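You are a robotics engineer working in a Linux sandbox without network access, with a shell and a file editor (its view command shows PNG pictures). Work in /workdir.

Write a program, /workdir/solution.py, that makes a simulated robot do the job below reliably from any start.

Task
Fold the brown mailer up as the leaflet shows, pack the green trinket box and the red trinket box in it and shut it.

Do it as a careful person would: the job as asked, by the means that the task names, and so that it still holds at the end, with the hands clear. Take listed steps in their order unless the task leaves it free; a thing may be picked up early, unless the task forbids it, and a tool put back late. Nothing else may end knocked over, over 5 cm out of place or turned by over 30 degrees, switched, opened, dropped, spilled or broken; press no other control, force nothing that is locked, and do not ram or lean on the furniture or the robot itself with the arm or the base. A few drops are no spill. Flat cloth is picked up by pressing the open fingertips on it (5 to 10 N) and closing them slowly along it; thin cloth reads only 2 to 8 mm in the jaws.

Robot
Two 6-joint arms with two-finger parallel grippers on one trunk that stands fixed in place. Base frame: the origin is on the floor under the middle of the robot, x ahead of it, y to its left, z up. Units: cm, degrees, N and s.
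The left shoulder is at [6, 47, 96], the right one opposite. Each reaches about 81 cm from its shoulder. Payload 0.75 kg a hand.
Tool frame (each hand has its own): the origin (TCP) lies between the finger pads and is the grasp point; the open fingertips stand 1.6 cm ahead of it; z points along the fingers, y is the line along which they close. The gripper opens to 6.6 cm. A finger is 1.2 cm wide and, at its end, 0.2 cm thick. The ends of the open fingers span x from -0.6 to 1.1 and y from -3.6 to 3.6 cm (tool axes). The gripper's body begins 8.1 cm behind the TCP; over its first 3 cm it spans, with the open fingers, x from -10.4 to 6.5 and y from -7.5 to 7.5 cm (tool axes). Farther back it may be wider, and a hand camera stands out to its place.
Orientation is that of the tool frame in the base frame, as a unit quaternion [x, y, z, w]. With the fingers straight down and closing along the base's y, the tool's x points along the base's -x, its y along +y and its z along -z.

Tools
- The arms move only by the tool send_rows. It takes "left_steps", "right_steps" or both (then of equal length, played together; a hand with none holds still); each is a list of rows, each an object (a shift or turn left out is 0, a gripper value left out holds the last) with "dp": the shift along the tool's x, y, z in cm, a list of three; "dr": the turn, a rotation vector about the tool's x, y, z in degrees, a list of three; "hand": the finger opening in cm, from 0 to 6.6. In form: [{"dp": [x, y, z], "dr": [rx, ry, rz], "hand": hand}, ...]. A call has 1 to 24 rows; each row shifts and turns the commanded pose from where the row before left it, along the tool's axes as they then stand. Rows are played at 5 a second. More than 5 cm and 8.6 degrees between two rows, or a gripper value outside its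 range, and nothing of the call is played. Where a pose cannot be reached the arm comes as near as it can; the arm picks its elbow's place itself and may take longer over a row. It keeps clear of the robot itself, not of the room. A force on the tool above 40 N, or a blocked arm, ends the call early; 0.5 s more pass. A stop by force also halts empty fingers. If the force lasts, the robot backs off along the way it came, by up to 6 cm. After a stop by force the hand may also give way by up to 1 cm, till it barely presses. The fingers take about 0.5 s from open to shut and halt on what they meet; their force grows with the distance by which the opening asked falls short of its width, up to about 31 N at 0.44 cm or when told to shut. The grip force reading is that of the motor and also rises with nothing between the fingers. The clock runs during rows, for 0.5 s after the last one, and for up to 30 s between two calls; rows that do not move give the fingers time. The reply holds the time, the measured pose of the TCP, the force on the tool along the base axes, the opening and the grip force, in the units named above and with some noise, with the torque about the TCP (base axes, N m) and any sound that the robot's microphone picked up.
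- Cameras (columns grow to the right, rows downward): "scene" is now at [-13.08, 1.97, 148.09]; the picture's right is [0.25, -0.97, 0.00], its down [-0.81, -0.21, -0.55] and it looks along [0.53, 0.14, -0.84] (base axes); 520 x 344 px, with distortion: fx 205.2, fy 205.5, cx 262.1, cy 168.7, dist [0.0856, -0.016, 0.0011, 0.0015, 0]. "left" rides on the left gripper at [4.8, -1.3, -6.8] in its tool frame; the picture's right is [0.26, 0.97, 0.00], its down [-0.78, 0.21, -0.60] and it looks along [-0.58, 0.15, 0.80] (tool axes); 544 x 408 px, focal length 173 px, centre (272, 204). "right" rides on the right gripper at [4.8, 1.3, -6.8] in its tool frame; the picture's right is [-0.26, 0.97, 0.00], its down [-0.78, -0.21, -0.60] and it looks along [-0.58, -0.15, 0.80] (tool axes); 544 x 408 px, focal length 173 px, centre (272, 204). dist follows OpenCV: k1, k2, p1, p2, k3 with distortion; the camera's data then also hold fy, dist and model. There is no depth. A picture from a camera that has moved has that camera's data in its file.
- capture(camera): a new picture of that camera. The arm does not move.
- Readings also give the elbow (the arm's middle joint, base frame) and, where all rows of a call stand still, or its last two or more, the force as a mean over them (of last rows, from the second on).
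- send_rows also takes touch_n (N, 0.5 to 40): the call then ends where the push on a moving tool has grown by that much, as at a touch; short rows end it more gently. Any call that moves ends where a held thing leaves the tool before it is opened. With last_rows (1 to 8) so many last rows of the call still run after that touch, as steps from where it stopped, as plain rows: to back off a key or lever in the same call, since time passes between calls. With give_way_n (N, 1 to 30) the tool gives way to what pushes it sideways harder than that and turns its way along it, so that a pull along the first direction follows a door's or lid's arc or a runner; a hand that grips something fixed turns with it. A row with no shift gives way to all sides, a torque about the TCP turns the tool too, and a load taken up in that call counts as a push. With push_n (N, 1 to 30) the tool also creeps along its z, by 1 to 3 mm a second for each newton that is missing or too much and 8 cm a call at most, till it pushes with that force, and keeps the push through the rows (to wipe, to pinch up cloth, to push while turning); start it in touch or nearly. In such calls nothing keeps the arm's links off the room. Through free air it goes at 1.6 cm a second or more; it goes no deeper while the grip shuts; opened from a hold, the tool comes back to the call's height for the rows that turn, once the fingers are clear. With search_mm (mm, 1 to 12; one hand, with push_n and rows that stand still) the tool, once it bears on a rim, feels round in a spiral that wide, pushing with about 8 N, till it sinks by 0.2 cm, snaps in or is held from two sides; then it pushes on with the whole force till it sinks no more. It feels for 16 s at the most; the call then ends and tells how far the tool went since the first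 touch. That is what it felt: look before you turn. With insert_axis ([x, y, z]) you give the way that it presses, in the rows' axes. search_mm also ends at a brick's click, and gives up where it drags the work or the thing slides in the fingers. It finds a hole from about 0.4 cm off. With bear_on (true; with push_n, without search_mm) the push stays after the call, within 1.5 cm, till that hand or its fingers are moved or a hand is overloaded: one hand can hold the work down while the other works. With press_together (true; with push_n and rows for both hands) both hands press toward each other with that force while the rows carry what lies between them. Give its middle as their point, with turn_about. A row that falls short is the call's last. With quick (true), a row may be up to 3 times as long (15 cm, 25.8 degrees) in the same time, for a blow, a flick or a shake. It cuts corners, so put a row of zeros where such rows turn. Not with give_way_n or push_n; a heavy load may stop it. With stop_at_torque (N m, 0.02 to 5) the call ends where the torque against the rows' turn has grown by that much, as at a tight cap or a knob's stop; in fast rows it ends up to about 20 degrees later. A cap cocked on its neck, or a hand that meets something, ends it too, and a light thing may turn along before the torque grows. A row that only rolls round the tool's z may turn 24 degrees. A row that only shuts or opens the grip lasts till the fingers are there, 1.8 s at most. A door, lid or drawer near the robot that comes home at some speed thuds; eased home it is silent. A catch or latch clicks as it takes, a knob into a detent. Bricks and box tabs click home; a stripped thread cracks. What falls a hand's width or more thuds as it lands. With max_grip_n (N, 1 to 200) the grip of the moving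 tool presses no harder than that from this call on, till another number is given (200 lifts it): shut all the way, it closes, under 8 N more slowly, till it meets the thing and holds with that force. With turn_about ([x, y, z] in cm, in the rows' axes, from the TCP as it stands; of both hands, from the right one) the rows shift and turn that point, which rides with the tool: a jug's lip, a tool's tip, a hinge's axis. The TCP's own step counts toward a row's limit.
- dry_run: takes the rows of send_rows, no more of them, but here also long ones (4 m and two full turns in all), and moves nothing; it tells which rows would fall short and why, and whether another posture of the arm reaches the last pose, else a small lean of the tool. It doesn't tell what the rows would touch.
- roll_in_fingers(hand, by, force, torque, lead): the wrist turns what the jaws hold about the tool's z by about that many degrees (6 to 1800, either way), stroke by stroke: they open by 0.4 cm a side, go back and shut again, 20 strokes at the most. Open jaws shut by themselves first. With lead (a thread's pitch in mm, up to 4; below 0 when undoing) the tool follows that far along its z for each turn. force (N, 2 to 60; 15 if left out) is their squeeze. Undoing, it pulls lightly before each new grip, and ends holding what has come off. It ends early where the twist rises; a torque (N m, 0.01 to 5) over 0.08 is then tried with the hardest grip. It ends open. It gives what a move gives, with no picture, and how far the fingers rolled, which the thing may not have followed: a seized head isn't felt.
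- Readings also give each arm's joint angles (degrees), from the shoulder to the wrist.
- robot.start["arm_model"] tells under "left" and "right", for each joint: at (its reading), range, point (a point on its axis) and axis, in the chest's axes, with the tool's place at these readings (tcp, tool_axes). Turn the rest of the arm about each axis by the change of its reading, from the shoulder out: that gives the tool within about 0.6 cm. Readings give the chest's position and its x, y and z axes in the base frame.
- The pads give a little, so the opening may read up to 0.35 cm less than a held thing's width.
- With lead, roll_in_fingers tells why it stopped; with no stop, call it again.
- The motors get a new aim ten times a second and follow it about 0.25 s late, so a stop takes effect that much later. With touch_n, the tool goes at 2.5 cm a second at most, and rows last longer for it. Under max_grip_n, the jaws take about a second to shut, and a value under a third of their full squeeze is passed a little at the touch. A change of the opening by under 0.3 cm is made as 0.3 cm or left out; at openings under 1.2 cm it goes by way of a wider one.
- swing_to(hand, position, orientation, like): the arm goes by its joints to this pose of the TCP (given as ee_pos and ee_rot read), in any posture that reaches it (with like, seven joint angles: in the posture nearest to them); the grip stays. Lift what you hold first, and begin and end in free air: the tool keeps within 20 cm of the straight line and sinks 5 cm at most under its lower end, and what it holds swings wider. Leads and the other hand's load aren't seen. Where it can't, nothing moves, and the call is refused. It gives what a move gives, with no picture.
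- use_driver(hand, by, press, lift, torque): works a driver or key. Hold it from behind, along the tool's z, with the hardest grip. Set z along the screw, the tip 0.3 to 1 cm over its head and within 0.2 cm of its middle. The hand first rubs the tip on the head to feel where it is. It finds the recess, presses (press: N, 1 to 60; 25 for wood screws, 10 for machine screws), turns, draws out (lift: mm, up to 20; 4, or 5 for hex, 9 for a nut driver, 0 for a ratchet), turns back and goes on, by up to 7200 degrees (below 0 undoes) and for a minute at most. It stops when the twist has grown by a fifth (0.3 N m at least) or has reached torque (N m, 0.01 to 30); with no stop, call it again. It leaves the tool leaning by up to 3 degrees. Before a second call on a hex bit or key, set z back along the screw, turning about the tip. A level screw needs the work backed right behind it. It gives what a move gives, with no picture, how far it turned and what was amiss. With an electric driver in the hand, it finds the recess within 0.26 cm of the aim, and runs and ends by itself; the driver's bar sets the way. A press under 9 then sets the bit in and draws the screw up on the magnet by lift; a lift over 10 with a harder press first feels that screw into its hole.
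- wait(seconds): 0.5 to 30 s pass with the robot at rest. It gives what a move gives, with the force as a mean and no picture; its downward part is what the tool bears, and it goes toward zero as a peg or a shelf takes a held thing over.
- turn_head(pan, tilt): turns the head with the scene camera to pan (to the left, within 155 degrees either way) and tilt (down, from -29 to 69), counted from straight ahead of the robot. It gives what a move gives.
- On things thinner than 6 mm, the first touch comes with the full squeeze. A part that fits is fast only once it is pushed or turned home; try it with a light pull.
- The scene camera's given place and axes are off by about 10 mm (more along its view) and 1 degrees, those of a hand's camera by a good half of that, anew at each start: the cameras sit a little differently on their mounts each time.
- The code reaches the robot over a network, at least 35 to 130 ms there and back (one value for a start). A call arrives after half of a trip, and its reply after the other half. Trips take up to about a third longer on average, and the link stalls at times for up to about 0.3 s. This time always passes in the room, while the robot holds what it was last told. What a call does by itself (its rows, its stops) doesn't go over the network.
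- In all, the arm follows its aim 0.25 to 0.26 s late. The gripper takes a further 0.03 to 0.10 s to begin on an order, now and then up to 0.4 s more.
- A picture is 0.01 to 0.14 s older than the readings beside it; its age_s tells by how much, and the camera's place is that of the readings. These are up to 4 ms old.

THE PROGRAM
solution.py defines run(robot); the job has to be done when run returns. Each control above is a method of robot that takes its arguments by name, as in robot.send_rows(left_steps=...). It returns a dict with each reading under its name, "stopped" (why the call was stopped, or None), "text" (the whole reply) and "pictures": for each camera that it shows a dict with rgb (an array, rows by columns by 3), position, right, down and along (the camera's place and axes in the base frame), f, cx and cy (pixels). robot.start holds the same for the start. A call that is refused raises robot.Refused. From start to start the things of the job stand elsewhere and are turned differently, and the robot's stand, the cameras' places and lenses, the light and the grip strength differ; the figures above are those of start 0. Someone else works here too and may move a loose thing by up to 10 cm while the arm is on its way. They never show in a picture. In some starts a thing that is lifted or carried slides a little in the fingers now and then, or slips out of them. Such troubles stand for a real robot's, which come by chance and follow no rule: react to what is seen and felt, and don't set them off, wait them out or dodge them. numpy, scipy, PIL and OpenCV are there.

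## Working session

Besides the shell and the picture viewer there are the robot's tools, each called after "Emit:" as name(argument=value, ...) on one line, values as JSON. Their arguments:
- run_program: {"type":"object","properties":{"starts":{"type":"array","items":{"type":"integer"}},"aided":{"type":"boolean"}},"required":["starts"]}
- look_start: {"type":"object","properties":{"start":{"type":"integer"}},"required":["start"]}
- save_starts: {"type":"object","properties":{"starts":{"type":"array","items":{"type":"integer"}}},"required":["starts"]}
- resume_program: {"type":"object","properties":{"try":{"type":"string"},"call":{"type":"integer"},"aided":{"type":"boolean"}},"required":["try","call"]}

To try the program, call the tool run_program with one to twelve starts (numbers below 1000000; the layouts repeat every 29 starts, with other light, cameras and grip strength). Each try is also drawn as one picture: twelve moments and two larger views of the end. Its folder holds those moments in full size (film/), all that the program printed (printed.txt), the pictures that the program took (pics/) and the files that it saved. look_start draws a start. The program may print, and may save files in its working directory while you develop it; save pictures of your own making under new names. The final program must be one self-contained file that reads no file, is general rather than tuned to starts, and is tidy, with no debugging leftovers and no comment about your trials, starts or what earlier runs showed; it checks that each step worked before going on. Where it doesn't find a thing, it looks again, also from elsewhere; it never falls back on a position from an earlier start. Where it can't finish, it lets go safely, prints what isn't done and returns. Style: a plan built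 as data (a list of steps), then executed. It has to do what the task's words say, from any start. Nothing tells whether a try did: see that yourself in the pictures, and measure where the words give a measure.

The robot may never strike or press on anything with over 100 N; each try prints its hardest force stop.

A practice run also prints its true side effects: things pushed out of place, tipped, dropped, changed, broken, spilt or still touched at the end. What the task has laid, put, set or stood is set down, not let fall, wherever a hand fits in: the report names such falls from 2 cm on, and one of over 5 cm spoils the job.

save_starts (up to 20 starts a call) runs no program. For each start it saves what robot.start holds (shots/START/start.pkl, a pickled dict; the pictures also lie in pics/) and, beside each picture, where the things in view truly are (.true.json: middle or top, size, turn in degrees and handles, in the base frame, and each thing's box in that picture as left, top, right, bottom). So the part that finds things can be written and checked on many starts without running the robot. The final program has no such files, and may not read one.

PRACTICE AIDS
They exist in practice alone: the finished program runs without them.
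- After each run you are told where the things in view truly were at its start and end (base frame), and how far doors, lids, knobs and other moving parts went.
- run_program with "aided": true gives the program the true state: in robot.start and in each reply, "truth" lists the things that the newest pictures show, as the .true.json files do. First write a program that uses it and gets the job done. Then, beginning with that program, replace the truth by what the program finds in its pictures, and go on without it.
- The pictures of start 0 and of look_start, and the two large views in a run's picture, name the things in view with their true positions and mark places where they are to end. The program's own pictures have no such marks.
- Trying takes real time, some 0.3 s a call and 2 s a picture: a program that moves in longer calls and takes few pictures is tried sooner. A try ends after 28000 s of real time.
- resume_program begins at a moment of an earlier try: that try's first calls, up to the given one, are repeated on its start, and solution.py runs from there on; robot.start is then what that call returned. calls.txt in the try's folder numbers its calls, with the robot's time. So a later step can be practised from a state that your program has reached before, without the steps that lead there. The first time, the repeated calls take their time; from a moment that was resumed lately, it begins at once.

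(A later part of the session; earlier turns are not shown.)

```bash
cd /workdir && cat v2/fold.py v2/lid.py
```

```text
def curled(m, side, outer, rolled):
    """The mailer with a side flap's outer wall at one angle, and its two upper creases bent by rolled in all."""
    top = min(max(m[side + 't'], 0.5 * rolled if rolled < 28 else 0.8 * rolled - 8), 95)
    return m.copy(**{side + 'o': outer, side + 't': top, side + 'i': rolled - top}, **{side + ear: max(m[side + ear], outer) for ear in ('fe', 'be')})
def inward(m, name): return m.R[:, 1] if name == 'F' else -hand_of(name) * m.R[:, 0]
def on_flap(name, r, along):
    """The point of the blank that lies r beyond a flap's crease."""
    return (along, -5.65 - r) if name == 'F' else (hand_of(name) * (r + (8.0 if name[-1] == 'e' else 14.3)), along)
def lying(m, name):
    """Whether a flap's edge is too near the table for a fingertip to get under it."""
    return m.at(name, *on_flap(name, FLAP, LIFT_SPOTS[name[-1]][0]))[2] < TABLE_Z + 1.1
def rolled_in(m, side): return m[side + 'o'] > 75 and m[side + 't'] + m[side + 'i'] > 160

FLAP = 5.31
LIFT_SPOTS = {'F': (-2.6, 2.6, -5.0, 5.0), 'e': (7.9,), 'i': (0.0, -0.8, 0.8)}
PRY_FORCE = {'F': 10, 'e': 6, 'i': 7}
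SIDE_CURL = (2, 3), (5, 8), (9, 13), (14, 21), (20, 30), (27, 36), (35, 41), (46, 46), (58, 51), (70, 56), (82, 62)
def hook_point(R, d, opening):
    """The lowest point on the inner edge of the fingertip that pushes along d, from between the fingertips."""
    return np.r_[(R @ [0, -np.sign(R[:, 1] @ d) * opening / 2, 0.1])[:2], lowest(R, opening)]
def lift_options(rig, m, name, top):
    """The inner face of a finger takes a flap by its edge and carries it round: off the table if it lies there, else to the angle top."""
    side, d, flat, squeeze = name[0], inward(m, name), lying(m, name), PRY_FORCE[name[-1]]
    if name[-1] == 'i':
        hinges = side + 'o', side + 't', name
        shapes = [curled(m, side, outer, max(rolled, m[name] + m[side + 't'])) for outer, rolled in SIDE_CURL if m[side + 'o'] < outer <= (35 if flat else top)]
    else:
        hinges = name,; angles = (5, 11, 18, 27, 38) if flat else [t for t in (20, 30, 42, 55, 70, 85, 100, 115, 130, 143, 155) if t < top - 4] + [top]
        shapes = [m.copy(**{name: t}) for t in angles if t > m[name] + 2]
    def make(R, y):
        finger = -np.sign(R[:, 1] @ d); edge = m.at(name, *on_flap(name, FLAP, y), -THICK / 2); lap = 0 if flat else min(1.3, edge[2] - TABLE_Z - 0.15)
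        grab = lambda shape: shape.at(name, *on_flap(name, FLAP, y), -THICK / 2) + lap * R[:, 2] / -R[2, 2] + 0.095 * lap * d
        wide = 6.0 if flat else 3.6; start = grab(m) - 0.5 * d - hook_point(R, d, wide) + (TABLE_Z - edge[2]) * flat * UP; touch = (*hinges, 'table')
        marks = [Mark(start - 0.3 * d - 2.5 * R[:, 2], R, wide, m), Mark(start, R, wide, m, touch)]; hook = hook_point(R, d, 3.6)
        for shape in shapes:
            slope = sum(shape[n] for n in hinges); radius = FLAP - lap - (1.7 - lap) * ramp(slope, 75, 115)
            along = shape.at(name, *on_flap(name, 0, y)) - shape.at(name, *on_flap(name, 1, y))
            p = bearing(shape, name, *on_flap(name, radius, y), R, 3.6, finger) if slope > 68 and not flat else grab(shape) - hook
            force = bending_force(m, shape, hinges, shape.at(name, *on_flap(name, FLAP if slope < 68 else radius, y)))
            force += along * max(0, squeeze - force @ d) * (ramp(slope, 75, 30) if flat else ramp(slope, 70, 10))
            marks.append(Mark(p, R, 3.6, shape, touch, wrench(force, hook)))
        return marks
    leans = (0, 5, -5, 10, -10) if flat else (0, 10, -10, 20, -20, 28, -28)
    for (k, y), a, lean, more, flip in itertools.product(enumerate(LIFT_SPOTS[name[-1]]), rig.arms, leans, (0, 4) if name == 'F' else (0,), (1, -1)):
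        R = rot(lean * d) @ rot(-((5.5 if flat else 12) + more) * np.cross(UP, d)) @ frame(-UP, y=d * flip)
        yield option(0.2 * k + (lean / (8 if flat else 20)) ** 2 + more / 8, a, make, R, y)
def plan_lift(rig, w, name, top):
    m, away = w.m, -hand_of(name)
    if name == 'F': holders = holds(m, [(0.05 * abs(abs(x) - 3) + 0.1 * abs(y), x, y) for x in (-6.5, -4, -1, 1, 4, 6.5) for y in (-1, 1.5)])
    elif name[-1] == 'e': holders = holds(m, [(0.05 * x + 0.1 * (8 - y), away * x, y) for x in (1, 4, 6.5) for y in (8, 4)])
    elif rolled_in(m, 'lr'[away > 0]): holders = holds(m, [(0.1 * abs(y), away * 7.9, y) for y in (0, -2)] + [(0.3, away * x, -0.5) for x in (0, 3)])
    else: holders = holds(m, [(0.1 * (x + 3), away * x, y) for x in (-1, 1, 3) for y in (-1.5, 0.5)], [(0.6 + 0.1 * x, away * x) for x in (2.2, 4)])
    return choose_pair(rig, w, lift_options(rig, m, name, top), holders)
def pry(rig, a, b, marks, d, squeeze):
    """The gripper's own force limit keeps the finger against the card's edge while the arm lifts it."""
    k = marks[1]; rig.move(a, [(k.p + 0.6 * UP, k.R)], speed=1.0); rig.settle(a); rig.move(a, [(k.p - 0.35 * UP, k.R, None, -UP)], speed=0.3); trace(rig, a, 'land')
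    rise = min(0.2, (a.pose()[0] - k.p) @ UP) * UP; rig.press(a, 0 * UP, 0, max_grip_n=1.5); rig.play({b: [braced(b, squeeze * d)]})
    rig.press(a, squeeze * d, 0, max_grip_n=squeeze / 2); trace(rig, a, 'squeeze'); shift = rise + ((a.pose()[0] - k.p) @ d + 0.7) * d
    with contextlib.suppress(Slipped):
        for k in marks[2:]:
            if a.opening < 1.6: break
            rig.move(a, [(k.p + shift, k.R, None, k.load)], speed=0.4); trace(rig, a, 'pry', True)
    rig.play({b: [braced(b, 0 * d)]}); p, R = a.pose(); a.goal = a.q.copy()
    rig.move(a, [(p, R, 5.0), (p - 0.8 * d, R), (p - 0.8 * d + 3 * UP, R)], speed=1.5, max_grip_n=200)
def lift(rig, w, stroke, name, top):
    a, b, d = stroke.arm, stroke.hold.arm, inward(w.m, name); hold_down(rig, w, stroke.hold, 22)
    marks = beside(rig, w, stroke, lambda m: lift_options(rig, m, name, top)); start = marks[1]
    if start.opening > 5: pry(rig, a, b, marks, d, PRY_FORCE[name[-1]])
    else:
        rig.move(a, [start], speed=1.0); rig.settle(a); first = Mark(start.p + 0.55 * d, start.R, start.opening, w.m, (), marks[2].load * [1, 1, 0, 0, 0, 0])
        follow(rig, a, [first] + marks[2:], 5, holder=b)
        ease_back(rig, a, [k for k in marks[2:] if k.m[name[0] + 'o' if name[-1] == 'i' else name] > springs_to(top) - 14], b); withdraw(rig, a, -d, -d + 5 * UP)
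    let_go(rig, stroke.hold)

def round_options(rig, m, name, spot, shapes, turns, leans, steepest=0.45):
    """The shut fingers take a small flap round by its outer face. turns: (cost, function from first tool axes and shape to tool axes)."""
    rest = m[name]; normals = np.array([shape.axes(name)[:, 2] for shape in shapes]); ends = [0, len(shapes) // 2, -1]
    def make(first, turn):
        marks = []
        for shape, normal in zip(shapes, normals):
            R = turn(first, shape); touch = (name, PANELS[name][0]) if shape[name] > 150 else (name,)
            marks.append(Mark(bearing(shape, name, *spot, R), R, 0, shape, touch, normal * moment(name, shape[name], rest) / 3.55))
        start, R = marks[0].p - 0.75 * normals[0], marks[0].R
        return [Mark(start - 3.8 * R[:, 2], R, 0, m), Mark(start, R, 0, m)] + marks
    for lean, R in attitudes(leans, 30, 20):
        R = m.R @ R
        for cost, turn in turns if -R[:, 2] @ normals[0] < steepest else ():
            axes = [turn(R, shapes[i]) for i in ends]; against = max(-A[:, 2] @ normals[i] for A, i in zip(axes, ends))
            for a in rig.arms if against < steepest else ():
                effort = reach_cost(a, shapes[0].at(name, *spot), axes[0])
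                if effort < 3: effort = max(effort, reach_cost(a, shapes[-1].at(name, *spot), axes[-1]))
                if effort < 3: yield option(cost + (lean / 68) ** 2 + 3 * max(0, against) ** 2, a, make, R, turn, counted=effort)
def angles_to(rest, top, step): return np.linspace(rest, top, max(1, math.ceil((top - rest) / step)) + 1)
def ear_options(rig, m, ear):
    front, sx = ear[1] == 'f', hand_of(ear); wall = lambda t: {'F': max(86, m['F'])} if front else {'B': m['B'] + (min(m['B'], 18) - m['B']) * ramp(t, 100, 175)}
    shapes = [m.copy(**{ear: t}, **wall(t)) for t in angles_to(m[ear], 174, 18)]
    turns = [(swing / 150, lambda R, shape, swing=swing: Rz(-sx * swing * ramp(shape[ear], 45, 174)) @ R) for swing in ((0,) if front else (0, 25, 50))]
    return round_options(rig, m, ear, (sx * 11.7, -8.1) if front else (sx * 11.9, 9.2), shapes, turns, (0, 14, 28, 42, 54) if front else (20, 28, 36, 44, 52, 60), 0.45 if front else 0.64)
def plan_ear(rig, w, ear):
    away = -hand_of(ear)
    if ear[1] == 'f': holders = holds(w.m, wall=[(0.1 * x, away * x) for x in (2.2, 4.2, 6)])
    else: holders = holds(w.m, [(0.08 * abs(x - 1), away * x, y) for x in (-1, 2, 5) for y in (-2, 1)])
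    return choose_pair(rig, w, ear_options(rig, w.m, ear), holders)
def push_round(rig, w, stroke, name, options, force):
    a, b = stroke.arm, stroke.hold.arm; hold_down(rig, w, stroke.hold, force); marks = beside(rig, w, stroke, options)
    rig.move(a, [marks[1]], speed=1.5); follow(rig, a, marks[2:], 5, holder=b)
    ease_back(rig, a, [k for k in marks[2:] if k.m[name] > 68], b); withdraw(rig, a, -5 * a.pose()[1][:, 2]); let_go(rig, stroke.hold)
def fold_ear(rig, w, stroke, ear): push_round(rig, w, stroke, ear, lambda m: ear_options(rig, m, ear), 22)

def back_options(a, m, ear):
    """The jaws take a back ear as a handle, swing the back wall up by it and press the ear down on the floor."""
    spot = hand_of(ear) * 11.2, 7.5; rest = m['B']; touch = (ear, ear[0] + 'fe', 'floor', ear[0] + 'o', 'table')
    def make(first, last, flip):
        marks = []
        for t in angles_to(rest, 92, 13):
            shape = m.copy(B=t, **{ear: 82}); p = shape.at(ear, *spot); _, y, z = (p - shape.at('B', 0, 5.65)) @ m.R; need = moment('B', t, rest)
            R = m.R @ rot([last + (first - last) * (92 - t) / 92, 0, 0]) @ frame(-UP, y=[flip, 0, 0])
            push = np.clip((need + 18 * y) / z, 0, 8); down = 18 if push else 24 if t > 91 else need / -y
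            marks.append(Mark(p, R, 0.3, shape.copy(B=min(t, 88)), touch, m.R @ [0, -push, -down], t < 91))
        p, R = m.at(ear, *spot), marks[0].R
        return [Mark(p - 3.5 * R[:, 2], R, 3.5, m, alone=True), Mark(p, R, 3.5, m, touch, alone=True)] + marks
    for first, last, flip in itertools.product((-30, -20, -10, 0), (12, 16, 20, 24, 28, 35), (1, -1)):
        yield option(((last - 20) / 20) ** 2 + ((first + 30) / 30) ** 2, a, make, first, last, flip)
def plan_back(rig, w): return choose(w, [o for a in rig.arms for o in back_options(a, w.m, 'lbe')])
def take_back(rig, w, stroke):
    a = stroke.arm; begin(rig, w, stroke); take(rig, a, stroke.marks[1]); trace(rig, a, 'grip', True)
    if a.opening < 0.08: raise Trouble('the jaws missed the ear')
    follow(rig, a, gripping(stroke.marks[2:]), 6); bear_down(rig, a, 24)
def raise_back(rig, w, stroke):
    take_back(rig, w, stroke); back = [k for k in stroke.marks[2:] if k.m['B'] > 42][-2::-1]
    rig.move(stroke.arm, [(k.p, k.R, None, k.load * ramp(k.m['B'], 45, 100)) for k in back], speed=1.2); release(rig, stroke.arm, 3.0, 4)

def roll_options(rig, m, side):
    """One fingertip rolls the inner wall over the ears while the other finger backs the outer wall."""
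    sx, inner = hand_of(side), side + 'i'; d = inward(m, inner); hinges = side + 'o', side + 't', inner; outer0, rolled0 = m[side + 'o'], m[side + 't'] + m[inner]
    stages = [(outer0, rolled0, 1), (0.6 * outer0 + 28, 0.6 * rolled0 + 22, 1), (72, 55, 1), (84, 68, 1), (92, 80, 1), (92, 90, 1), (92, 102, 1), (92, 116, 0.75), (91, 134, 0.4), (90, 150, 0.23), (90, 180, 0.19)]
    shapes = [curled(m, side, max(outer, outer0), max(rolled, rolled0)) for outer, rolled, _ in stages]
    def make(out, forward, y, flip):
        marks = []
        for shape, (_, rolled, share) in zip(shapes, stages):
            lean = out * share; R = m.R @ rot([0, sx * lean, 0]) @ rot([forward, 0, 0]) @ frame(-UP, y=[flip, 0, 0]); finger = np.sign(R[:, 1] @ d)
            p = bearing(shape, inner, sx * 17.9, y, R, 0.0, finger); span = min(6.5, (p - shape.at(side + 'o', sx * 12.5, 0, -THICK / 2)) @ d / cosd(lean))
            backed = rolled > 75 and p[2] - span * sind(lean) < TABLE_Z + 4.95; span = span if backed else 5.5; tip = R[:, 1] * finger * span / 2
            force = (bending_force(m, shape, hinges, p) + 3 * d * backed) * ramp(rolled, 180, 135)
            marks.append(Mark(p - tip, R, max(span, 1.2), shape, (*hinges, side + 'fe', side + 'be'), wrench(force, tip)))
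        k = marks[0]; start = k.p - m.axes(inner)[:, 2] * [1, 1, 0] - 0.3 * d
        return [Mark(start - 3.5 * k.R[:, 2], k.R, k.opening, m), Mark(start, k.R, k.opening, m)] + marks
    for a, out, forward, y, flip in itertools.product(rig.arms, (19, 24), (0, 7, 12, 18, 24, 32), (0.0, 0.8, -1.5), (1, -1)):
        yield option((forward / 28) ** 2 + 0.1 * abs(y) + (24 - out) / 15, a, make, out, forward, y, flip)
def plan_roll(rig, w, side):
    m, far = w.m, 'lr'[side == 'l']
    if rolled_in(m, far): return choose_pair(rig, w, roll_options(rig, m, side), holds(m, [(0.1 * abs(y), hand_of(far) * 7.9, y) for y in (0, -2)]))
    return choose_pair(rig, w, roll_options(rig, m.copy(B=88, **{far + 'be': 90}), side), lambda a, stroke: back_options(a, m, far + 'be'), least=-0.7)
def squeeze_home(rig, a, mark, axis):
    """The jaws squeeze the double wall while the hand rocks, so that the tabs creep over the floor into their slots."""
    rig.press(a, 0 * UP, 0, max_grip_n=200); trace(rig, a, 'squeeze', True); p = np.r_[mark.p[:2], a.pose()[0][2]]
    for swing in (8, 8, 12):
        for lean in (swing, -3):
            rig.move(a, [(p, rot(lean * axis) @ mark.R, None, -3 * UP)], turn=2.5); trace(rig, a, 'rock %d' % lean, True)
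        if a.opening < 1.05: break
def roll_side(rig, w, stroke, side):
    a, hold = stroke.arm, stroke.hold; b, by_ear = hold.arm, len(hold.marks) > 3
    if by_ear:
        take_back(rig, w, hold); p, R = b.pose(); turn = rot(-9 * w.m.R[:, 0])
        rig.move(b, [(p + (turn - np.eye(3)) @ w.m.R @ [0, -3.2, 1.5], turn @ R, None, -7 * UP)], speed=0.3); w.m['B'] = 87; trace(rig, b, 'hold', True)
    else: hold_down(rig, w, hold, 18)
    marks = beside(rig, w, stroke, lambda m: roll_options(rig, m.copy(B=max(m['B'], 87)), side)); rig.move(a, [marks[1]], speed=1.5)
    extra = follow(rig, a, marks[2:6], 3, holder=b, max_grip_n=200); follow(rig, a, marks[6:-1], 5, extra, holder=b)
    squeeze_home(rig, a, marks[-1], hand_of(side) * w.m.R[:, 1]); release(rig, a, 3.2, 6.5); trace(rig, a, 'open', True)
    if by_ear: release(rig, b, 2.5, 6)
    else: let_go(rig, hold)
def plan_seat(rig, w, side): return choose(w, [o for a in rig.arms for o in finger_holds(a, w.m, cloud_of(w.m), [(0, hand_of(side) * 7.8, 0)])])
def seat(rig, w, stroke, side):
    """The shut fingers press the top of a rolled wall down till its tabs click."""
    hold_down(rig, w, stroke, 18); trace(rig, stroke.arm, 'seat', True); let_go(rig, stroke); w.seated.add(side)

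def wing_options(rig, m, wing):
    shapes = [m.copy(**{wing: t}) for t in angles_to(m[wing], 172, 18)]
    turns = [(lean / 100, lambda R, shape, lean=lean: rot(lean * ramp(shape[wing], 0, 170) * np.cross(shape.axes(wing)[:, 2], UP)) @ R) for lean in (18, 32)]
    return round_options(rig, m, wing, (hand_of(wing) * 10.6, 18.9), shapes, turns, (0, 14, 28, 42))
def lid_holds(a, m, cloud, spots):
    """The jaws reach over the tuck flap, take the upright lid and press it down."""
    def make(x, R):
        p = m.at('L', x, 20.6)
        return [Mark(p - 7.5 * R[:, 2], R, 2.6, m, alone=True), Mark(p, R, 2.6, m, ('L', 'T'), alone=True), Mark(p, R, 0.3, cloud, ('L', 'T'))]
    for (cost, x), side, flip in itertools.product(spots, (0, 15, -15, 28, -28, 40, -40), (1, -1)):
        yield option(cost + (side / 40) ** 2, a, make, x, m.axes('L') @ rot([0, 0, side]) @ frame([0, -1, 0], y=[0, 0, flip]))
def plan_wing(rig, w, wing):
    spots = [(0.08 * x, -hand_of(wing) * x) for x in (0, 2, 4)]
    return choose_pair(rig, w, wing_options(rig, w.m, wing), lambda a, stroke: lid_holds(a, w.m, joined([k.m for k in stroke.marks]), spots))
def fold_wing(rig, w, stroke, wing): push_round(rig, w, stroke, wing, lambda m: wing_options(rig, m, wing), 12)

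TUCK_BEND = (0, 0), (5, 11), (8, 24), (8, 39), (8, 54), (8, 69), (8, 82), (19, 69), (31, 55), (43, 42), (30, 38), (17, 36)
def plan_tuck(rig, w):
    """The jaws take the tuck flap of the upright lid and bend it forward, then the lid a little."""
    m = w.m; shapes = [m.copy(L=max(lid, m['L']), T=max(flap, m['T'])) for lid, flap in TUCK_BEND]
    def make(x, side, flip):
        marks = []
        for i, shape in enumerate(shapes):
            R = shape.axes('T') @ rot([0, 0, side]) @ frame([0, -1, 0], y=[0, 0, flip]); p, crease = shape.at('T', x, 23.9), shape.at('T', x, 21.91)
            rest = m if i < 7 else m.copy(T=36, L=17 if i > 9 else m['L']); lid, flap = (moment(n, shape[n], rest[n]) for n in 'LT')
            _, y, z = (crease - shape.at('L', x, 10.94)) @ m.R; down = 8 * ramp(shape['L'], 60, 5); force = m.R @ [0, (flap - lid - down * y) / z, -down]
            marks.append(Mark(p, R, 0.3, shape, ('T',), wrench(force, moment=(flap - np.cross(p - crease, force) @ m.R[:, 0]) * m.R[:, 0])))
        first, last = marks[0], marks[-1]
        return [Mark(first.p - 5 * first.R[:, 2], first.R, 2.6, m), Mark(first.p, first.R, 2.6, m, ('T',)), *marks, Mark(last.p - 5 * last.R[:, 2], last.R, 2.6, last.m)]
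    return choose(w, [option(0.1 * abs(x) + (side / 50) ** 2, a, make, x, side, flip)
                      for a, x, side, flip in itertools.product(rig.arms, (0, 3, -3), (0, 10, -10, 20, -20, 35, -35, 50, -50, 60, -60), (1, -1))])
def fold_tuck(rig, w, stroke):
    a = stroke.arm; begin(rig, w, stroke); take(rig, a, stroke.marks[1]); trace(rig, a, 'grip', True)
    follow(rig, a, gripping(stroke.marks[2:-1]), 0); release(rig, a, 2.6, 5.5)

TUCK_SPOT, LID_SPOT = 25.1, 13.2
TUCK_IN = (0, 0, 2), (47, 72, 4), (50, 85, 5), (53, 97, 6), (57, 107, 7), (62, 111, 7), (67, 111, 7), (72, 109, 8)
def steering_force(m, shape, anchor=0.0):
    """The force of a fingertip on the tuck flap that holds it and the lid in that shape, while another presses on the lid."""
    return bending_force(m, shape, 'LT', shape.at('T', 0, TUCK_SPOT), np.array([(LID_SPOT - 10.94) * anchor, 0]), 0.05)
def closing_shapes(m):
    """The lid comes down under a force that is straight down; then the flap is turned in, with the anchor's force for each shape."""
    lowering = [m]
    for lid in np.linspace(m['L'], max(45, m['L'] + 3), 6)[1:]:
        tries = [m.copy(L=lid, T=t) for t in np.arange(m['T'], max(100, m['T'] + 1), 2)]
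        lowering.append(min(tries, key=lambda shape: abs(steering_force(m, shape) @ (m.R[:, 1] + 0.08 * UP))))
    half = lowering[-1]
    return lowering, [(m.copy(L=max(lid, half['L']), T=max(flap, half['T'])), force) for lid, flap, force in TUCK_IN]
def plan_lid(rig, w):
    """One fingertip on the tuck flap steers both it and the lid; the other hand bears on the lid near its crease, against that push."""
    m = w.m; lowering, tucking = closing_shapes(m)
    def steer(side, spin, first, last):
        marks = []
        for shape, anchor in [(shape, 0) for shape in lowering] + tucking[1:]:
            R = m.R @ rot([first + (last - first) * ramp(shape['L'] + shape['T'], 80, 170), 0, 0]) @ rot([0, side, 0]) @ frame(-UP, y=[1, 0, 0]) @ Rz(spin)
            touch = ('T', 'F') if shape['L'] > 65 else ('T',); alone = len(marks) < len(lowering) - 1
            marks.append(Mark(bearing(shape, 'T', 0, TUCK_SPOT, R), R, 0, shape, touch, steering_force(m, shape, anchor), alone))
        start, R = marks[0].p + UP, marks[0].R
        return [Mark(start - 3 * R[:, 2], R, 0, m, alone=True), Mark(start, R, 0, m, alone=True)] + marks
    def anchor(x, R):
        marks = [Mark(bearing(shape, 'L', x, LID_SPOT, R), R, 0, shape, ('L', 'B'), force * shape.axes('L') @ [0, 0.2 * ramp(shape['T'], 60, 85), 1]) for shape, force in tucking]
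        start = marks[0].p - 0.8 * unit(marks[0].load)
        return [Mark(start - 2.5 * R[:, 2], R, 0, marks[0].m), Mark(start, R, 0, marks[0].m)] + marks
    def anchors(a, stroke):
        for x, (lean, R) in itertools.product((0, 2, -2), attitudes((0, 14, 28, 42), 45)):
            effort = reach_cost(a, lowering[-1].at('L', x, LID_SPOT), m.R @ R)
            if effort < 3 and R[1, 2] < 0.15: yield option(0.15 * abs(x) + (lean / 45) ** 2, a, anchor, x, m.R @ R, counted=effort)
    return choose_pair(rig, w, [option((side / 45) ** 2 + (45 - last) / 30 + first / 30, a, steer, side, spin, first, last) for a, side, spin, (first, last)
                                in itertools.product(rig.arms, (0, 15, -15, 28, -28, 40, -40), range(0, 360, 45), ((0, 45), (0, 35), (10, 45)))], anchors)
def shut_lid(rig, w, stroke):
    m, a, marks, hold = w.m, stroke.arm, stroke.marks, stroke.hold; b, half = hold.arm, len(marks) - len(TUCK_IN)
    begin(rig, w, stroke); rig.move(a, [marks[1]], speed=1.5); rig.settle(a); extra = follow(rig, a, marks[2:half + 1], 1.5); w.m = marks[half].m
    approach(rig, w, hold); rig.move(b, [hold.marks[1]], speed=1.5); rig.settle(b); rig.move(b, [hold.marks[2]], speed=0.4); trace(rig, b, 'anchor', True)
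    follow(rig, a, marks[half + 1:], 3, extra, b, hold.marks[3:]); p, R = a.pose(); a.goal = a.q.copy(); clear = p - 1.5 * m.R[:, 1] + 0.5 * UP
    rig.play({a: rig.rows(a, [(clear, R), (clear - 4 * R[:, 2], R)], 1.0), b: [(b.goal, None, -9 * UP)]}); trace(rig, a, 'away', True)
    R = hold.marks[0].R; level = bearing(m.copy(L=90, T=90), 'L', 0, LID_SPOT, R)[2]
    rig.move(b, [(np.r_[b.pose()[0][:2], level], R, None, -20 * UP)], speed=0.2); trace(rig, b, 'press', True); withdraw(rig, b, 4 * UP)
```

```bash
cd /workdir && cat v2/shift.py v2/pack.py v2/sight.py
```

```text
def clearance(w, m):
    """How far the mailer is from the other things, and its floor from hanging over the table's edge."""
    X = cloud_of(m)[0]; point, normal = w.edge; floor = rectangle(m.pos, m.yaw, 8.3, 5.6)
    gaps = [box_gap((X - centre) @ axes, half).min() for name, (centre, axes, half) in w.things.items() if name != 'platform' and name not in w.packed]
    return min(((floor - point) @ normal).min() + 1.5, *gaps)
def slide_path(w, goal):
    """Places from the mailer's own to the goal (x, y, yaw) that are clear of other things, or None."""
    m = w.m; start = np.r_[m.pos[:2], m.yaw]; first = clearance(w, m)
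    for bulge in sorted(itertools.product((0, -3, 3, -6), (0, -3, 3, 6), (0, -15, 15)), key=lambda b: np.linalg.norm(b * np.array([1, 1, 0.25]))):
        length = np.linalg.norm((abs(goal - start) + 2 * np.abs(bulge)) * [1, 1, 0.25]); steps = np.linspace(0, 1, math.ceil(length / 2.2) + 1)
        path = [m.placed(*(start + (goal - start) * t + 4 * t * (1 - t) * np.array(bulge))) for t in steps]
        if all(clearance(w, place) > min(0.9, first - 0.3 + t * length / 8) for place, t in zip(path[1:], steps[1:])): return path
    return None

DRAG_SPOTS = {'left': ((-5, 0), (-5, 8.3), (-11, 0), (0, 15), (-5, -8.3), (-5, 18)), 'right': ((6, -3), (11, 0), (10.5, -8.2), (16.5, -2), (5, -8.5), (6, 8.3))}
def drag_options(a, path):
    def make(spot, R, share):
        marks = [Mark(place.at('floor', *spot, THICK / 2 - lowest(R, 0)), R, 0, place, (*NAMES, 'table')) for place in path]
        return [Mark(marks[0].p + 3 * UP, R, 0, path[0])] + marks
    for spot, (lean, R) in itertools.product(DRAG_SPOTS[a.h], attitudes((0, 14, 28, 40), 90)):
        effort = max(reach_cost(a, place.at('floor', *spot), R) for place in (path[0], path[-1]))
        if effort < 3: yield option((lean / 35) ** 2 + 0.05 * max(0, 12 - math.hypot(*spot)), a, make, spot, R, 0, counted=effort)
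def drag(rig, w, path):
    """A fingertip of each hand presses on the flat blank and slides it."""
    stroke = choose_pair(rig, w, drag_options(rig.right, path), lambda a, stroke: drag_options(a, path), in_step=True); describe(w, stroke); pair = stroke, stroke.hold; force = 7.0
    for own in pair:
        begin(rig, w, own); k = own.marks[1]; rig.move(own.arm, [(k.p + 0.7 * UP, k.R)], speed=1.0); rig.move(own.arm, [(k.p, k.R, None, -5 * UP)], speed=0.4); bear_down(rig, own.arm, force)
    for i in range(2, len(stroke.marks)):
        plans = {}
        for own in pair:
            a, k = own.arm, own.marks[i]; a.planted = False; down = np.clip(-a.load[2] + 0.6 * (force - a.force[2]), 2, 14); step = k.p - own.marks[i - 1].p
            plans[a] = rig.rows(a, [(np.r_[k.p[:2], a.pose()[0][2]], k.R, None, 0.4 * force * step / max(np.linalg.norm(step), 0.5) - down * UP)], 0.7)
        n = max(map(len, plans.values())); rig.play({a: stretched(rows, n) for a, rows in plans.items()}); trace(rig, rig.left, 'drag'); trace(rig, rig.right, 'drag', True)
    for own in pair: withdraw(rig, own.arm, 4 * UP)
def carry(rig, w, path):
    """One hand takes the mailer by its front wall and slides it."""
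    def make(x, side, flip):
        marks = [Mark(place.at('F', x, -9.0), place.axes('F') @ rot([0, 0, side]) @ frame([0, 1, 0], y=[0, 0, flip]), 3.0, place, ('F',)) for place in path]
        first, last = marks[0], marks[-1]
        return [Mark(first.p - 4.5 * first.R[:, 2], first.R, 3.0, path[0]), *marks, Mark(last.p - 4.5 * last.R[:, 2], last.R, 3.0, path[-1])]
    spots = (-2.4, 2.4) if w.seated else (-2.4, 2.4, -5, 5)
    stroke = choose(w, [option(abs(x) / 10 + (side / 30) ** 2, a, make, x, side, flip) for a, x, side, flip in itertools.product(rig.arms, spots, (0, 20, -20, 35, -35), (1, -1))])
    a, marks = stroke.arm, stroke.marks; describe(w, stroke); begin(rig, w, stroke); take(rig, a, marks[1]); trace(rig, a, 'grip')
    rig.move(a, [(k.p + 0.15 * UP, k.R) for k in marks[2:-1]], speed=1.2, turn=3); rig.move(a, [(marks[-2].p, marks[-2].R)]); rig.settle(a, 0.2, 2); trace(rig, a, 'carried', True); release(rig, a, 3.0, 5)
def slide(rig, w, path):
    """Slide the mailer along the path, as far as the hands get in one go."""
    for part in (path, path[:len(path) // 2 + 1], path[:3]):
        with contextlib.suppress(NoRoom):
            (carry if w.m['F'] > 55 else drag)(rig, w, part); w.m = part[-1]; return
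    raise Trouble('the mailer cannot be slid')

HOMES = {'blank': (40, 10, -75), 'walls': (36.5, 2, -86), 'box': (37, 2, -86)}
PLACES = np.array(list(itertools.product(np.arange(28.5, 45, 1.5), np.arange(-2.5, 23, 1.5), np.arange(-104, -34, 6))))
def remoteness(place, other): return np.linalg.norm((np.asarray(place) - other) * [1.2, 1, 0.2], axis=-1)
def shapes_before(m, steps):
    """The mailer's shape as each of the steps will find it."""
    return list(itertools.accumulate(steps[:-1], lambda shape, step: shape.copy(**step.result), initial=m))
def hardship(rig, w, steps, m):
    """How hard the steps are with the mailer lying so: the worst cost, and much more for each one from the first that can't be done."""
    worst = 0.0
    for i, (step, shape) in enumerate(zip(steps, shapes_before(m, steps))):
        try: worst = max(worst, step.plan(rig, w.having(shape), *step.subject).cost) if step.plan else worst
        except NoRoom: return worst + 20 * (len(steps) - i)
    return worst
def better_place(rig, w, steps):
    """The way to a place where the hands can do these steps, or None if the mailer may as well stay."""
    lowest_shape = w.m.copy(B=17) if 17 < w.m['B'] < 60 else w.m; here = np.r_[w.m.pos[:2], w.m.yaw]
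    best, path, tried = hardship(rig, w, steps, w.m) - 0.5 + 10 * (clearance(w, lowest_shape) < 0.3), None, [here]; log('  here %.1f' % best)
    for place in PLACES[np.argsort(remoteness(PLACES, HOMES[steps[0].stage]) + 0.1 * remoteness(PLACES, here))]:
        if best < 4.2 + 0.35 * len(tried) or len(tried) > 12: break
        if remoteness(tried, place).min() < 2.2 or clearance(w, lowest_shape.placed(*place)) < 1.2: continue
        way = slide_path(w, place); tried.append(place); cost = hardship(rig, w, steps, way[-1]) if way else np.inf; log('  place', fmt(place), '%.1f' % cost)
        if cost < best: best, path = cost, way
    return path

def yaw_of(axes): return math.degrees(math.atan2(axes[1, 0], axes[0, 0]))
def grasp_axes(yaw, side, forward, flip): return Rz(yaw) @ rot([0, side, 0]) @ rot([forward, 0, 0]) @ frame(-UP, y=[flip, 0, 0])
GRASP_DEPTH = 1.25
def free_slot(w):
    """Where along the mailer's floor the next trinket box is to stand."""
    if not w.packed: return -2.7
    x = (w.things[min(w.packed)][0] - w.m.pos) @ w.m.R[:, 0]; return -np.sign(x) * max(1.0, min(2.7, 5.5 - abs(x)))
def pack_options(rig, w, name):
    """Take a trinket box across its short side and stand it on the mailer's floor."""
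    m, slot = w.m, free_slot(w); centre, axes, half = w.things[name]; walls = ('li', 'ri', 'lt', 'rt')
    def make(heading, side, forward, flip):
        R, S = grasp_axes(heading, side, forward, flip), grasp_axes(m.yaw, 0, forward, flip); ahead = 0.025 * forward
        p = centre + Rz(heading)[:, 1] * ahead + (half[2] - GRASP_DEPTH) * UP; to = m.at('floor', slot, 0.3 + ahead, THICK / 2 + 2 * half[2] - GRASP_DEPTH)
        return [Mark(p - R[:, 2] + 2.5 * UP, R, 6.6, m), Mark(p, R, 6.6, m, (name, 'board', 'table')), Mark(p + 4 * UP, R, 4.4, m, (name,)),
                Mark(to + 7.2 * UP - 1.5 * m.R[:, 1], S, 4.4, m), Mark(to + 4 * UP - 0.4 * m.R[:, 1], S, 4.4, m, walls), Mark(to, S, 5.1, m, ('floor', *walls, *w.packed))]
    for a, skew, side, forward, turn, flip in itertools.product(rig.arms, (0, 12, -12, 22, -22), (0, 7, -7, 13, -13), (0, 10, 20, 28, 35), (0, 180), (1, -1)):
        grasp = yaw_of(axes) + turn + skew, side, forward, flip; effort = reach_cost(a, centre, grasp_axes(*grasp))
        if effort < 3: yield option((skew / 20) ** 2 + (side / 11) ** 2 + (forward / 35) ** 2, a, make, *grasp, counted=effort)
def draw_nearer(rig, w, name):
    """The shut fingers reach behind a trinket box that is too far off to grasp, and draw it toward the shoulder."""
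    a = rig.right; centre, axes, half = w.things[name]; home = unit((SH[a.h] - centre) * [1, 1, 0]); d = axes[:, 0] * np.sign(axes[:, 0] @ home)
    def make(R):
        fingers = finger_points(0) @ R.T; tip = centre + (0.5 - half[2] - lowest(R, 0)) * UP; p = tip - d * (half[0] + (fingers[fingers[:, 2] < 1.9] @ d).max())
        return [Mark(p - 0.9 * d + 4 * UP, R, 0, w.m), Mark(p - 0.9 * d, R, 0, w.m, (name, 'board')), Mark(p + 6.5 * d, R, 0, w.m, (name, 'board'))]
    efforts = [(lean, R, reach_cost(a, centre - 4 * d, R)) for lean, R in attitudes((20, 28, 36, 44, 52), 30, 15)]
    stroke = choose(w, [option((lean / 45) ** 2 + (R[:, 1] @ d) ** 2, a, make, R, counted=effort) for lean, R, effort in efforts if effort < 5]); describe(w, stroke)
    begin(rig, w, stroke); rig.move(a, [stroke.marks[1]], speed=1.2); rig.settle(a); rig.move(a, [stroke.marks[2]], speed=0.6); withdraw(rig, a, -d, 4 * UP - d)
    w.things[name] = centre + 6.5 * d, axes, half
def pack(rig, w, stroke):
    name = min({'green', 'red'} - w.packed, key=lambda n: np.linalg.norm(w.things[n][0] - SH['right'])); see_trinket(rig, w, name)
    try: stroke = choose(w, pack_options(rig, w, name), limit=6.5)
    except NoRoom:
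        draw_nearer(rig, w, name); return
    a, marks = stroke.arm, stroke.marks; describe(w, stroke); begin(rig, w, stroke); centre, axes, half = w.things[name]; hand_view(rig, a)
    rig.move(a, [marks[1]], speed=1.0); rig.settle(a, 0.2, 2); rig.grip(a, 0, max_grip_n=20); rig.grip(a, 0); trace(rig, a, 'grip', True)
    del w.things[name]; rig.move(a, [(marks[2].p, marks[2].R)], speed=1.2); S = marks[-1].R; slot = w.m.at('floor', free_slot(w), 0.3, THICK / 2 + half[2])
    a.held = S.T @ (slot - marks[-1].p), S.T @ w.m.R, half
    try: travel(rig, w, a, stroke.postures[3].q); rig.settle(a)
    finally: a.held = None; w.things[name] = slot, w.m.R, half
    trace(rig, a, 'over', True); hand_view(rig, a)
    rig.move(a, [(marks[4].p, S), (marks[5].p + 0.7 * UP, S)], speed=1.0); rig.settle(a); rig.move(a, [(marks[5].p, S, None, -3 * UP)], speed=0.3); trace(rig, a, 'down', True)
    a.goal = a.q.copy(); rig.move(a, [(*a.pose(), 5.1)]); rig.grip(a, 5.1, max_grip_n=200); rig.move(a, [(k.p, S) for k in marks[4:2:-1]], speed=1.5); see_trinket(rig, w, name)
def see_trinket(rig, w, name):
    centre = w.things[name][0]; a = rig.right; toward = SH[a.h] - centre; azimuth = math.degrees(math.atan2(toward[1], toward[0]))
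    go_and_see(rig, w, a, centre, [((turn / 40) ** 2 + ((elevation - 68) / 20) ** 2 + ((distance - 20) / 8) ** 2, azimuth + turn, elevation, distance)
                                   for turn, elevation, distance in itertools.product((0, -25, -50), (45, 52, 60, 68, 76), (20, 25, 30))], 2.0)
    spot_trinket(rig, w, name, [hand_view(rig, a), head_view(rig)])
    x, y, z = (w.things[name][0] - w.m.pos) @ w.m.R
    if abs(x) < 6 and abs(y) < 4: w.packed.add(name)

PLATFORM = np.array([[18.6, -70, 83.3], [18.6, 70, 83.3], [8, 70, 83.3], [8, -70, 83.3]])
def hull_mask(v, parts):
    """The pixels that these bodies cover, each given by some of its points."""
    mask = np.zeros(v.rgb.shape[:2], np.uint8)
    for X in parts:
        X = X[(X - v.eye) @ v.axes[:, 2] > 2]
        if len(X) > 2: cv2.fillConvexPoly(mask, cv2.convexHull(np.clip(v.project(X), -3000, 3000).astype(np.int32)), 1)
    return mask
def arm_parts(a):
    posture = Posture(a, a.q, a.opening); side = (posture.fingers - posture.p) @ posture.R[:, 1] > 0; ball = 4 * np.vstack([np.eye(3), -np.eye(3)])
    boxes = [posture.p + (b[:3] + b[3:] * np.array(list(itertools.product((-1, 1), repeat=3)))) @ posture.R.T for b in BODY]
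    return [posture.fingers[side], posture.fingers[~side], *boxes, (posture.forearm[:, None] + ball).reshape(-1, 3)]
def platform_parts():
    return [np.array([[x, y + dy, 83.3] for x in (4, 18.6) for dy in (0, 6)]) for y in range(-42, 60, 6)]
def hand_view(rig, a):
    v = View(rig.picture(a.h), *a.camera()); v.info = np.diag(1 / np.repeat([0.12, 0.25], 3) ** 2); v.arm, v.q = a, a.q.copy()
    v.hidden = finger_mask(a, v, a.opening) | hull_mask(v, arm_parts(rig.other(a)) + platform_parts()); v.classify()
    return v
def head_view(rig):
    """A picture of the head's camera, placed as the last fit has found it or else as the robot gives it."""
    pic = rig.picture('scene'); v = View(pic, *(rig.head or (pic['position'], np.column_stack([pic['right'], pic['down'], pic['along']])))); v.arm = None
    v.info = np.diag(1 / np.repeat([0.15, 0.1] if rig.head else [1.5, 1.5], 3) ** 2)
    v.hidden = hull_mask(v, [part for a in rig.arms for part in arm_parts(a)] + platform_parts()); v.classify()
    return v

def aimed(a, target, toward, distance, spin):
    """The pose at which the hand's camera sees the target clear of the fingers. toward: from the camera to the target."""
    R = frame(toward, x=-UP) @ Rz(spin) @ rot([0, 8, 0]); return target - toward * distance - R @ (a.cam_p - TIP), R
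def go_and_see(rig, w, a, target, views, need=3.0):
    """Take the hand to the best of these views of the target that is clear. views: (cost, azimuth, elevation, distance)."""
    other, found = standing(rig.other(a)), []
    for (cost, azimuth, elevation, distance), spin in itertools.product(views, (0, 25, -25)):
        q = a.solve(*aimed(a, target, -Rz(azimuth) @ [cosd(elevation), 0, sind(elevation)], distance, spin))
        if allowed(q): found.append((cost + (spin / 40) ** 2 + strain(q), len(found), q))
    for _, _, q in sorted(found):
        if w.room(Posture(a, q, 6.6), other=other) > need:
            travel(rig, w, a, q, 6.6); rig.settle(a, 0.6, 1); return
    stand_by(rig, w, a)
def views_of_mailer(m, a, wide):
    return [(((turn - wide) / 35) ** 2 + ((elevation - 54) / 14) ** 2 + ((distance - 28) / 8) ** 2, m.yaw - 90 + SIGN[a.h] * turn, elevation, distance)
            for turn, elevation, distance in itertools.product((25, 40, 55, 70, 85, 100), (46, 54, 62, 70), (28, 33, 38))]
def look(rig, w, doubt, wide=65):
    """Look at the mailer from both sides and from the head, and fit it. doubt: the angles that some creases may have."""
    X = cloud_of(w.m)[0]; target = (X.mean(0) + w.m.pos) / 2
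    for a in sorted(rig.arms, key=lambda a: np.linalg.norm(a.pose()[0] - target)): go_and_see(rig, w, a, target, views_of_mailer(w.m, a, wide))
    views = [hand_view(rig, a) for a in rig.arms] + [head_view(rig)]
    track(rig, w, views, doubt, 'look')
def glance(rig, w):
    track(rig, w, [hand_view(rig, a) for a in rig.arms] + [head_view(rig)], {}, 'glance')
def check_still(rig, w):
    track(rig, w, [head_view(rig)], {}, 'still')

def find_things(w, v):
    """The trinket boxes and their board, the leaflet and the table's edge, from the head's picture."""
    near = np.r_[w.m.pos[:2] + [20, -12], TABLE_Z + 2 * (BOARD[2] + TRINKET[2])]; found = []
    for colour in ('red', 'green'):
        score, top, yaw = find_trinket(v, colour, found[0] if found else near, 22 if found else 34); log(colour, '%.2f' % score, fmt(top), yaw)
        if score > 1.05: w.things[colour] = top - TRINKET[2] * UP, Rz(yaw), TRINKET; found.append(top)
    score, top, yaw = find_board(v, w.m, np.mean(found, 0) if found else near); log('board', '%.2f' % score, fmt(top), yaw)
    if score > 0.68: w.things['board'] = top - BOARD[2] * UP, Rz(yaw), BOARD
    w.edge = find_table_edge(v, w.m.pos); leaflet = find_leaflet(v, w.m.pos)
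    if leaflet: w.things['leaflet'] = leaflet
def find_blank(rig, w):
    for pan, tilt in ((12, 52), (-15, 48), (40, 48)):
        rig.take(rig.robot.turn_head(pan=pan, tilt=tilt)); rig.head = None; v = head_view(rig)
        score, m = find_mailer(v, Mailer([40, 10, TABLE_Z + THICK / 2], np.eye(3)), 24, range(-180, 180, 4)); log('blank %.2f' % score, fmt(m.pos), m.yaw)
        if score > 1.0:
            w.m = m; find_things(w, v); return
    raise Trouble('the mailer is nowhere to be seen')
CALIBRATION_VIEWS = (10, 0, 0, 22), (35, -20, 60, 17), (20, 20, 110, 20), (40, 5, 10, 15), (25, 22, -60, 18), (15, -22, -110, 19)
def calibration_views(rig, w, a):
    """Pictures of the flat blank with the hand leaning and spun in several ways."""
    shots, s = [], SIGN[a.h]; stand_by(rig, w, rig.other(a), 4)
    for k, (lean, swing, spin, height) in enumerate(CALIBRATION_VIEWS):
        for higher, more in itertools.product((0, 4), range(0, 45, 5)):
            R = stance(a.h, w.m.pos, lean + more, s * swing, s * spin); camera = R @ a.cam_R; toward = unit(unit(camera[:, 2] - 0.45 * camera[:, 1]) - UP)
            p = w.m.at('floor', 0, 3) + toward * (height + higher) / toward[2] - R @ (a.cam_p - TIP); q = a.solve(np.maximum(p, [30, -99, TABLE_Z + 9]), R)
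            if allowed(q, -5) and w.room(Posture(a, q, 6.6), other=standing(rig.other(a))) > 3.5:
                travel(rig, w, a, q, (6.6, 4.0)[k % 2], 4); rig.settle(a, 0.3, 1); shots.append((a.opening, hand_view(rig, a))); break
    find_mount(a, shots)
    for opening, v in shots: v.hidden = finger_mask(a, v, opening); v.classify()
    return [v for _, v in shots]
def survey(rig, w):
    """Find the things, and learn from the flat blank where the hands and the cameras truly are."""
    for a in rig.arms[::-1]:
        q = a.q.copy(); inward_by = max(0, 15 - q[0]); q[[0, 5]] += inward_by; q[1] -= 1.5; rig.swing(a, q); stand_by(rig, w, a, 4)
    for _ in range(3):
        find_blank(rig, w); views = [v for a in rig.arms for v in calibration_views(rig, w, a)]; stand_by(rig, w, rig.right, 4); v = head_view(rig)
        score, again = find_mailer(v, w.m, 12, range(-40, 41, 2))
        if np.linalg.norm(again.pos - w.m.pos) > 1.2 or abs(again.yaw - w.m.yaw) > 3: log('blank moved', fmt(again.pos), again.yaw); continue
        w.m, good = calibrate(rig, w.m, views); log('good', good)
        if min(good) >= 4:
            fit(w.m, [v], {}, (9, 6, 4, 3, 2), (1e-3, 1e-3), (1e-3, 1e-3), False); rig.head = v.eye, v.axes; log('head', fmt(v.eye - v.eye0), int(v.support)); find_things(w, v); return
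    raise Trouble('the cameras and the arms do not agree')
```

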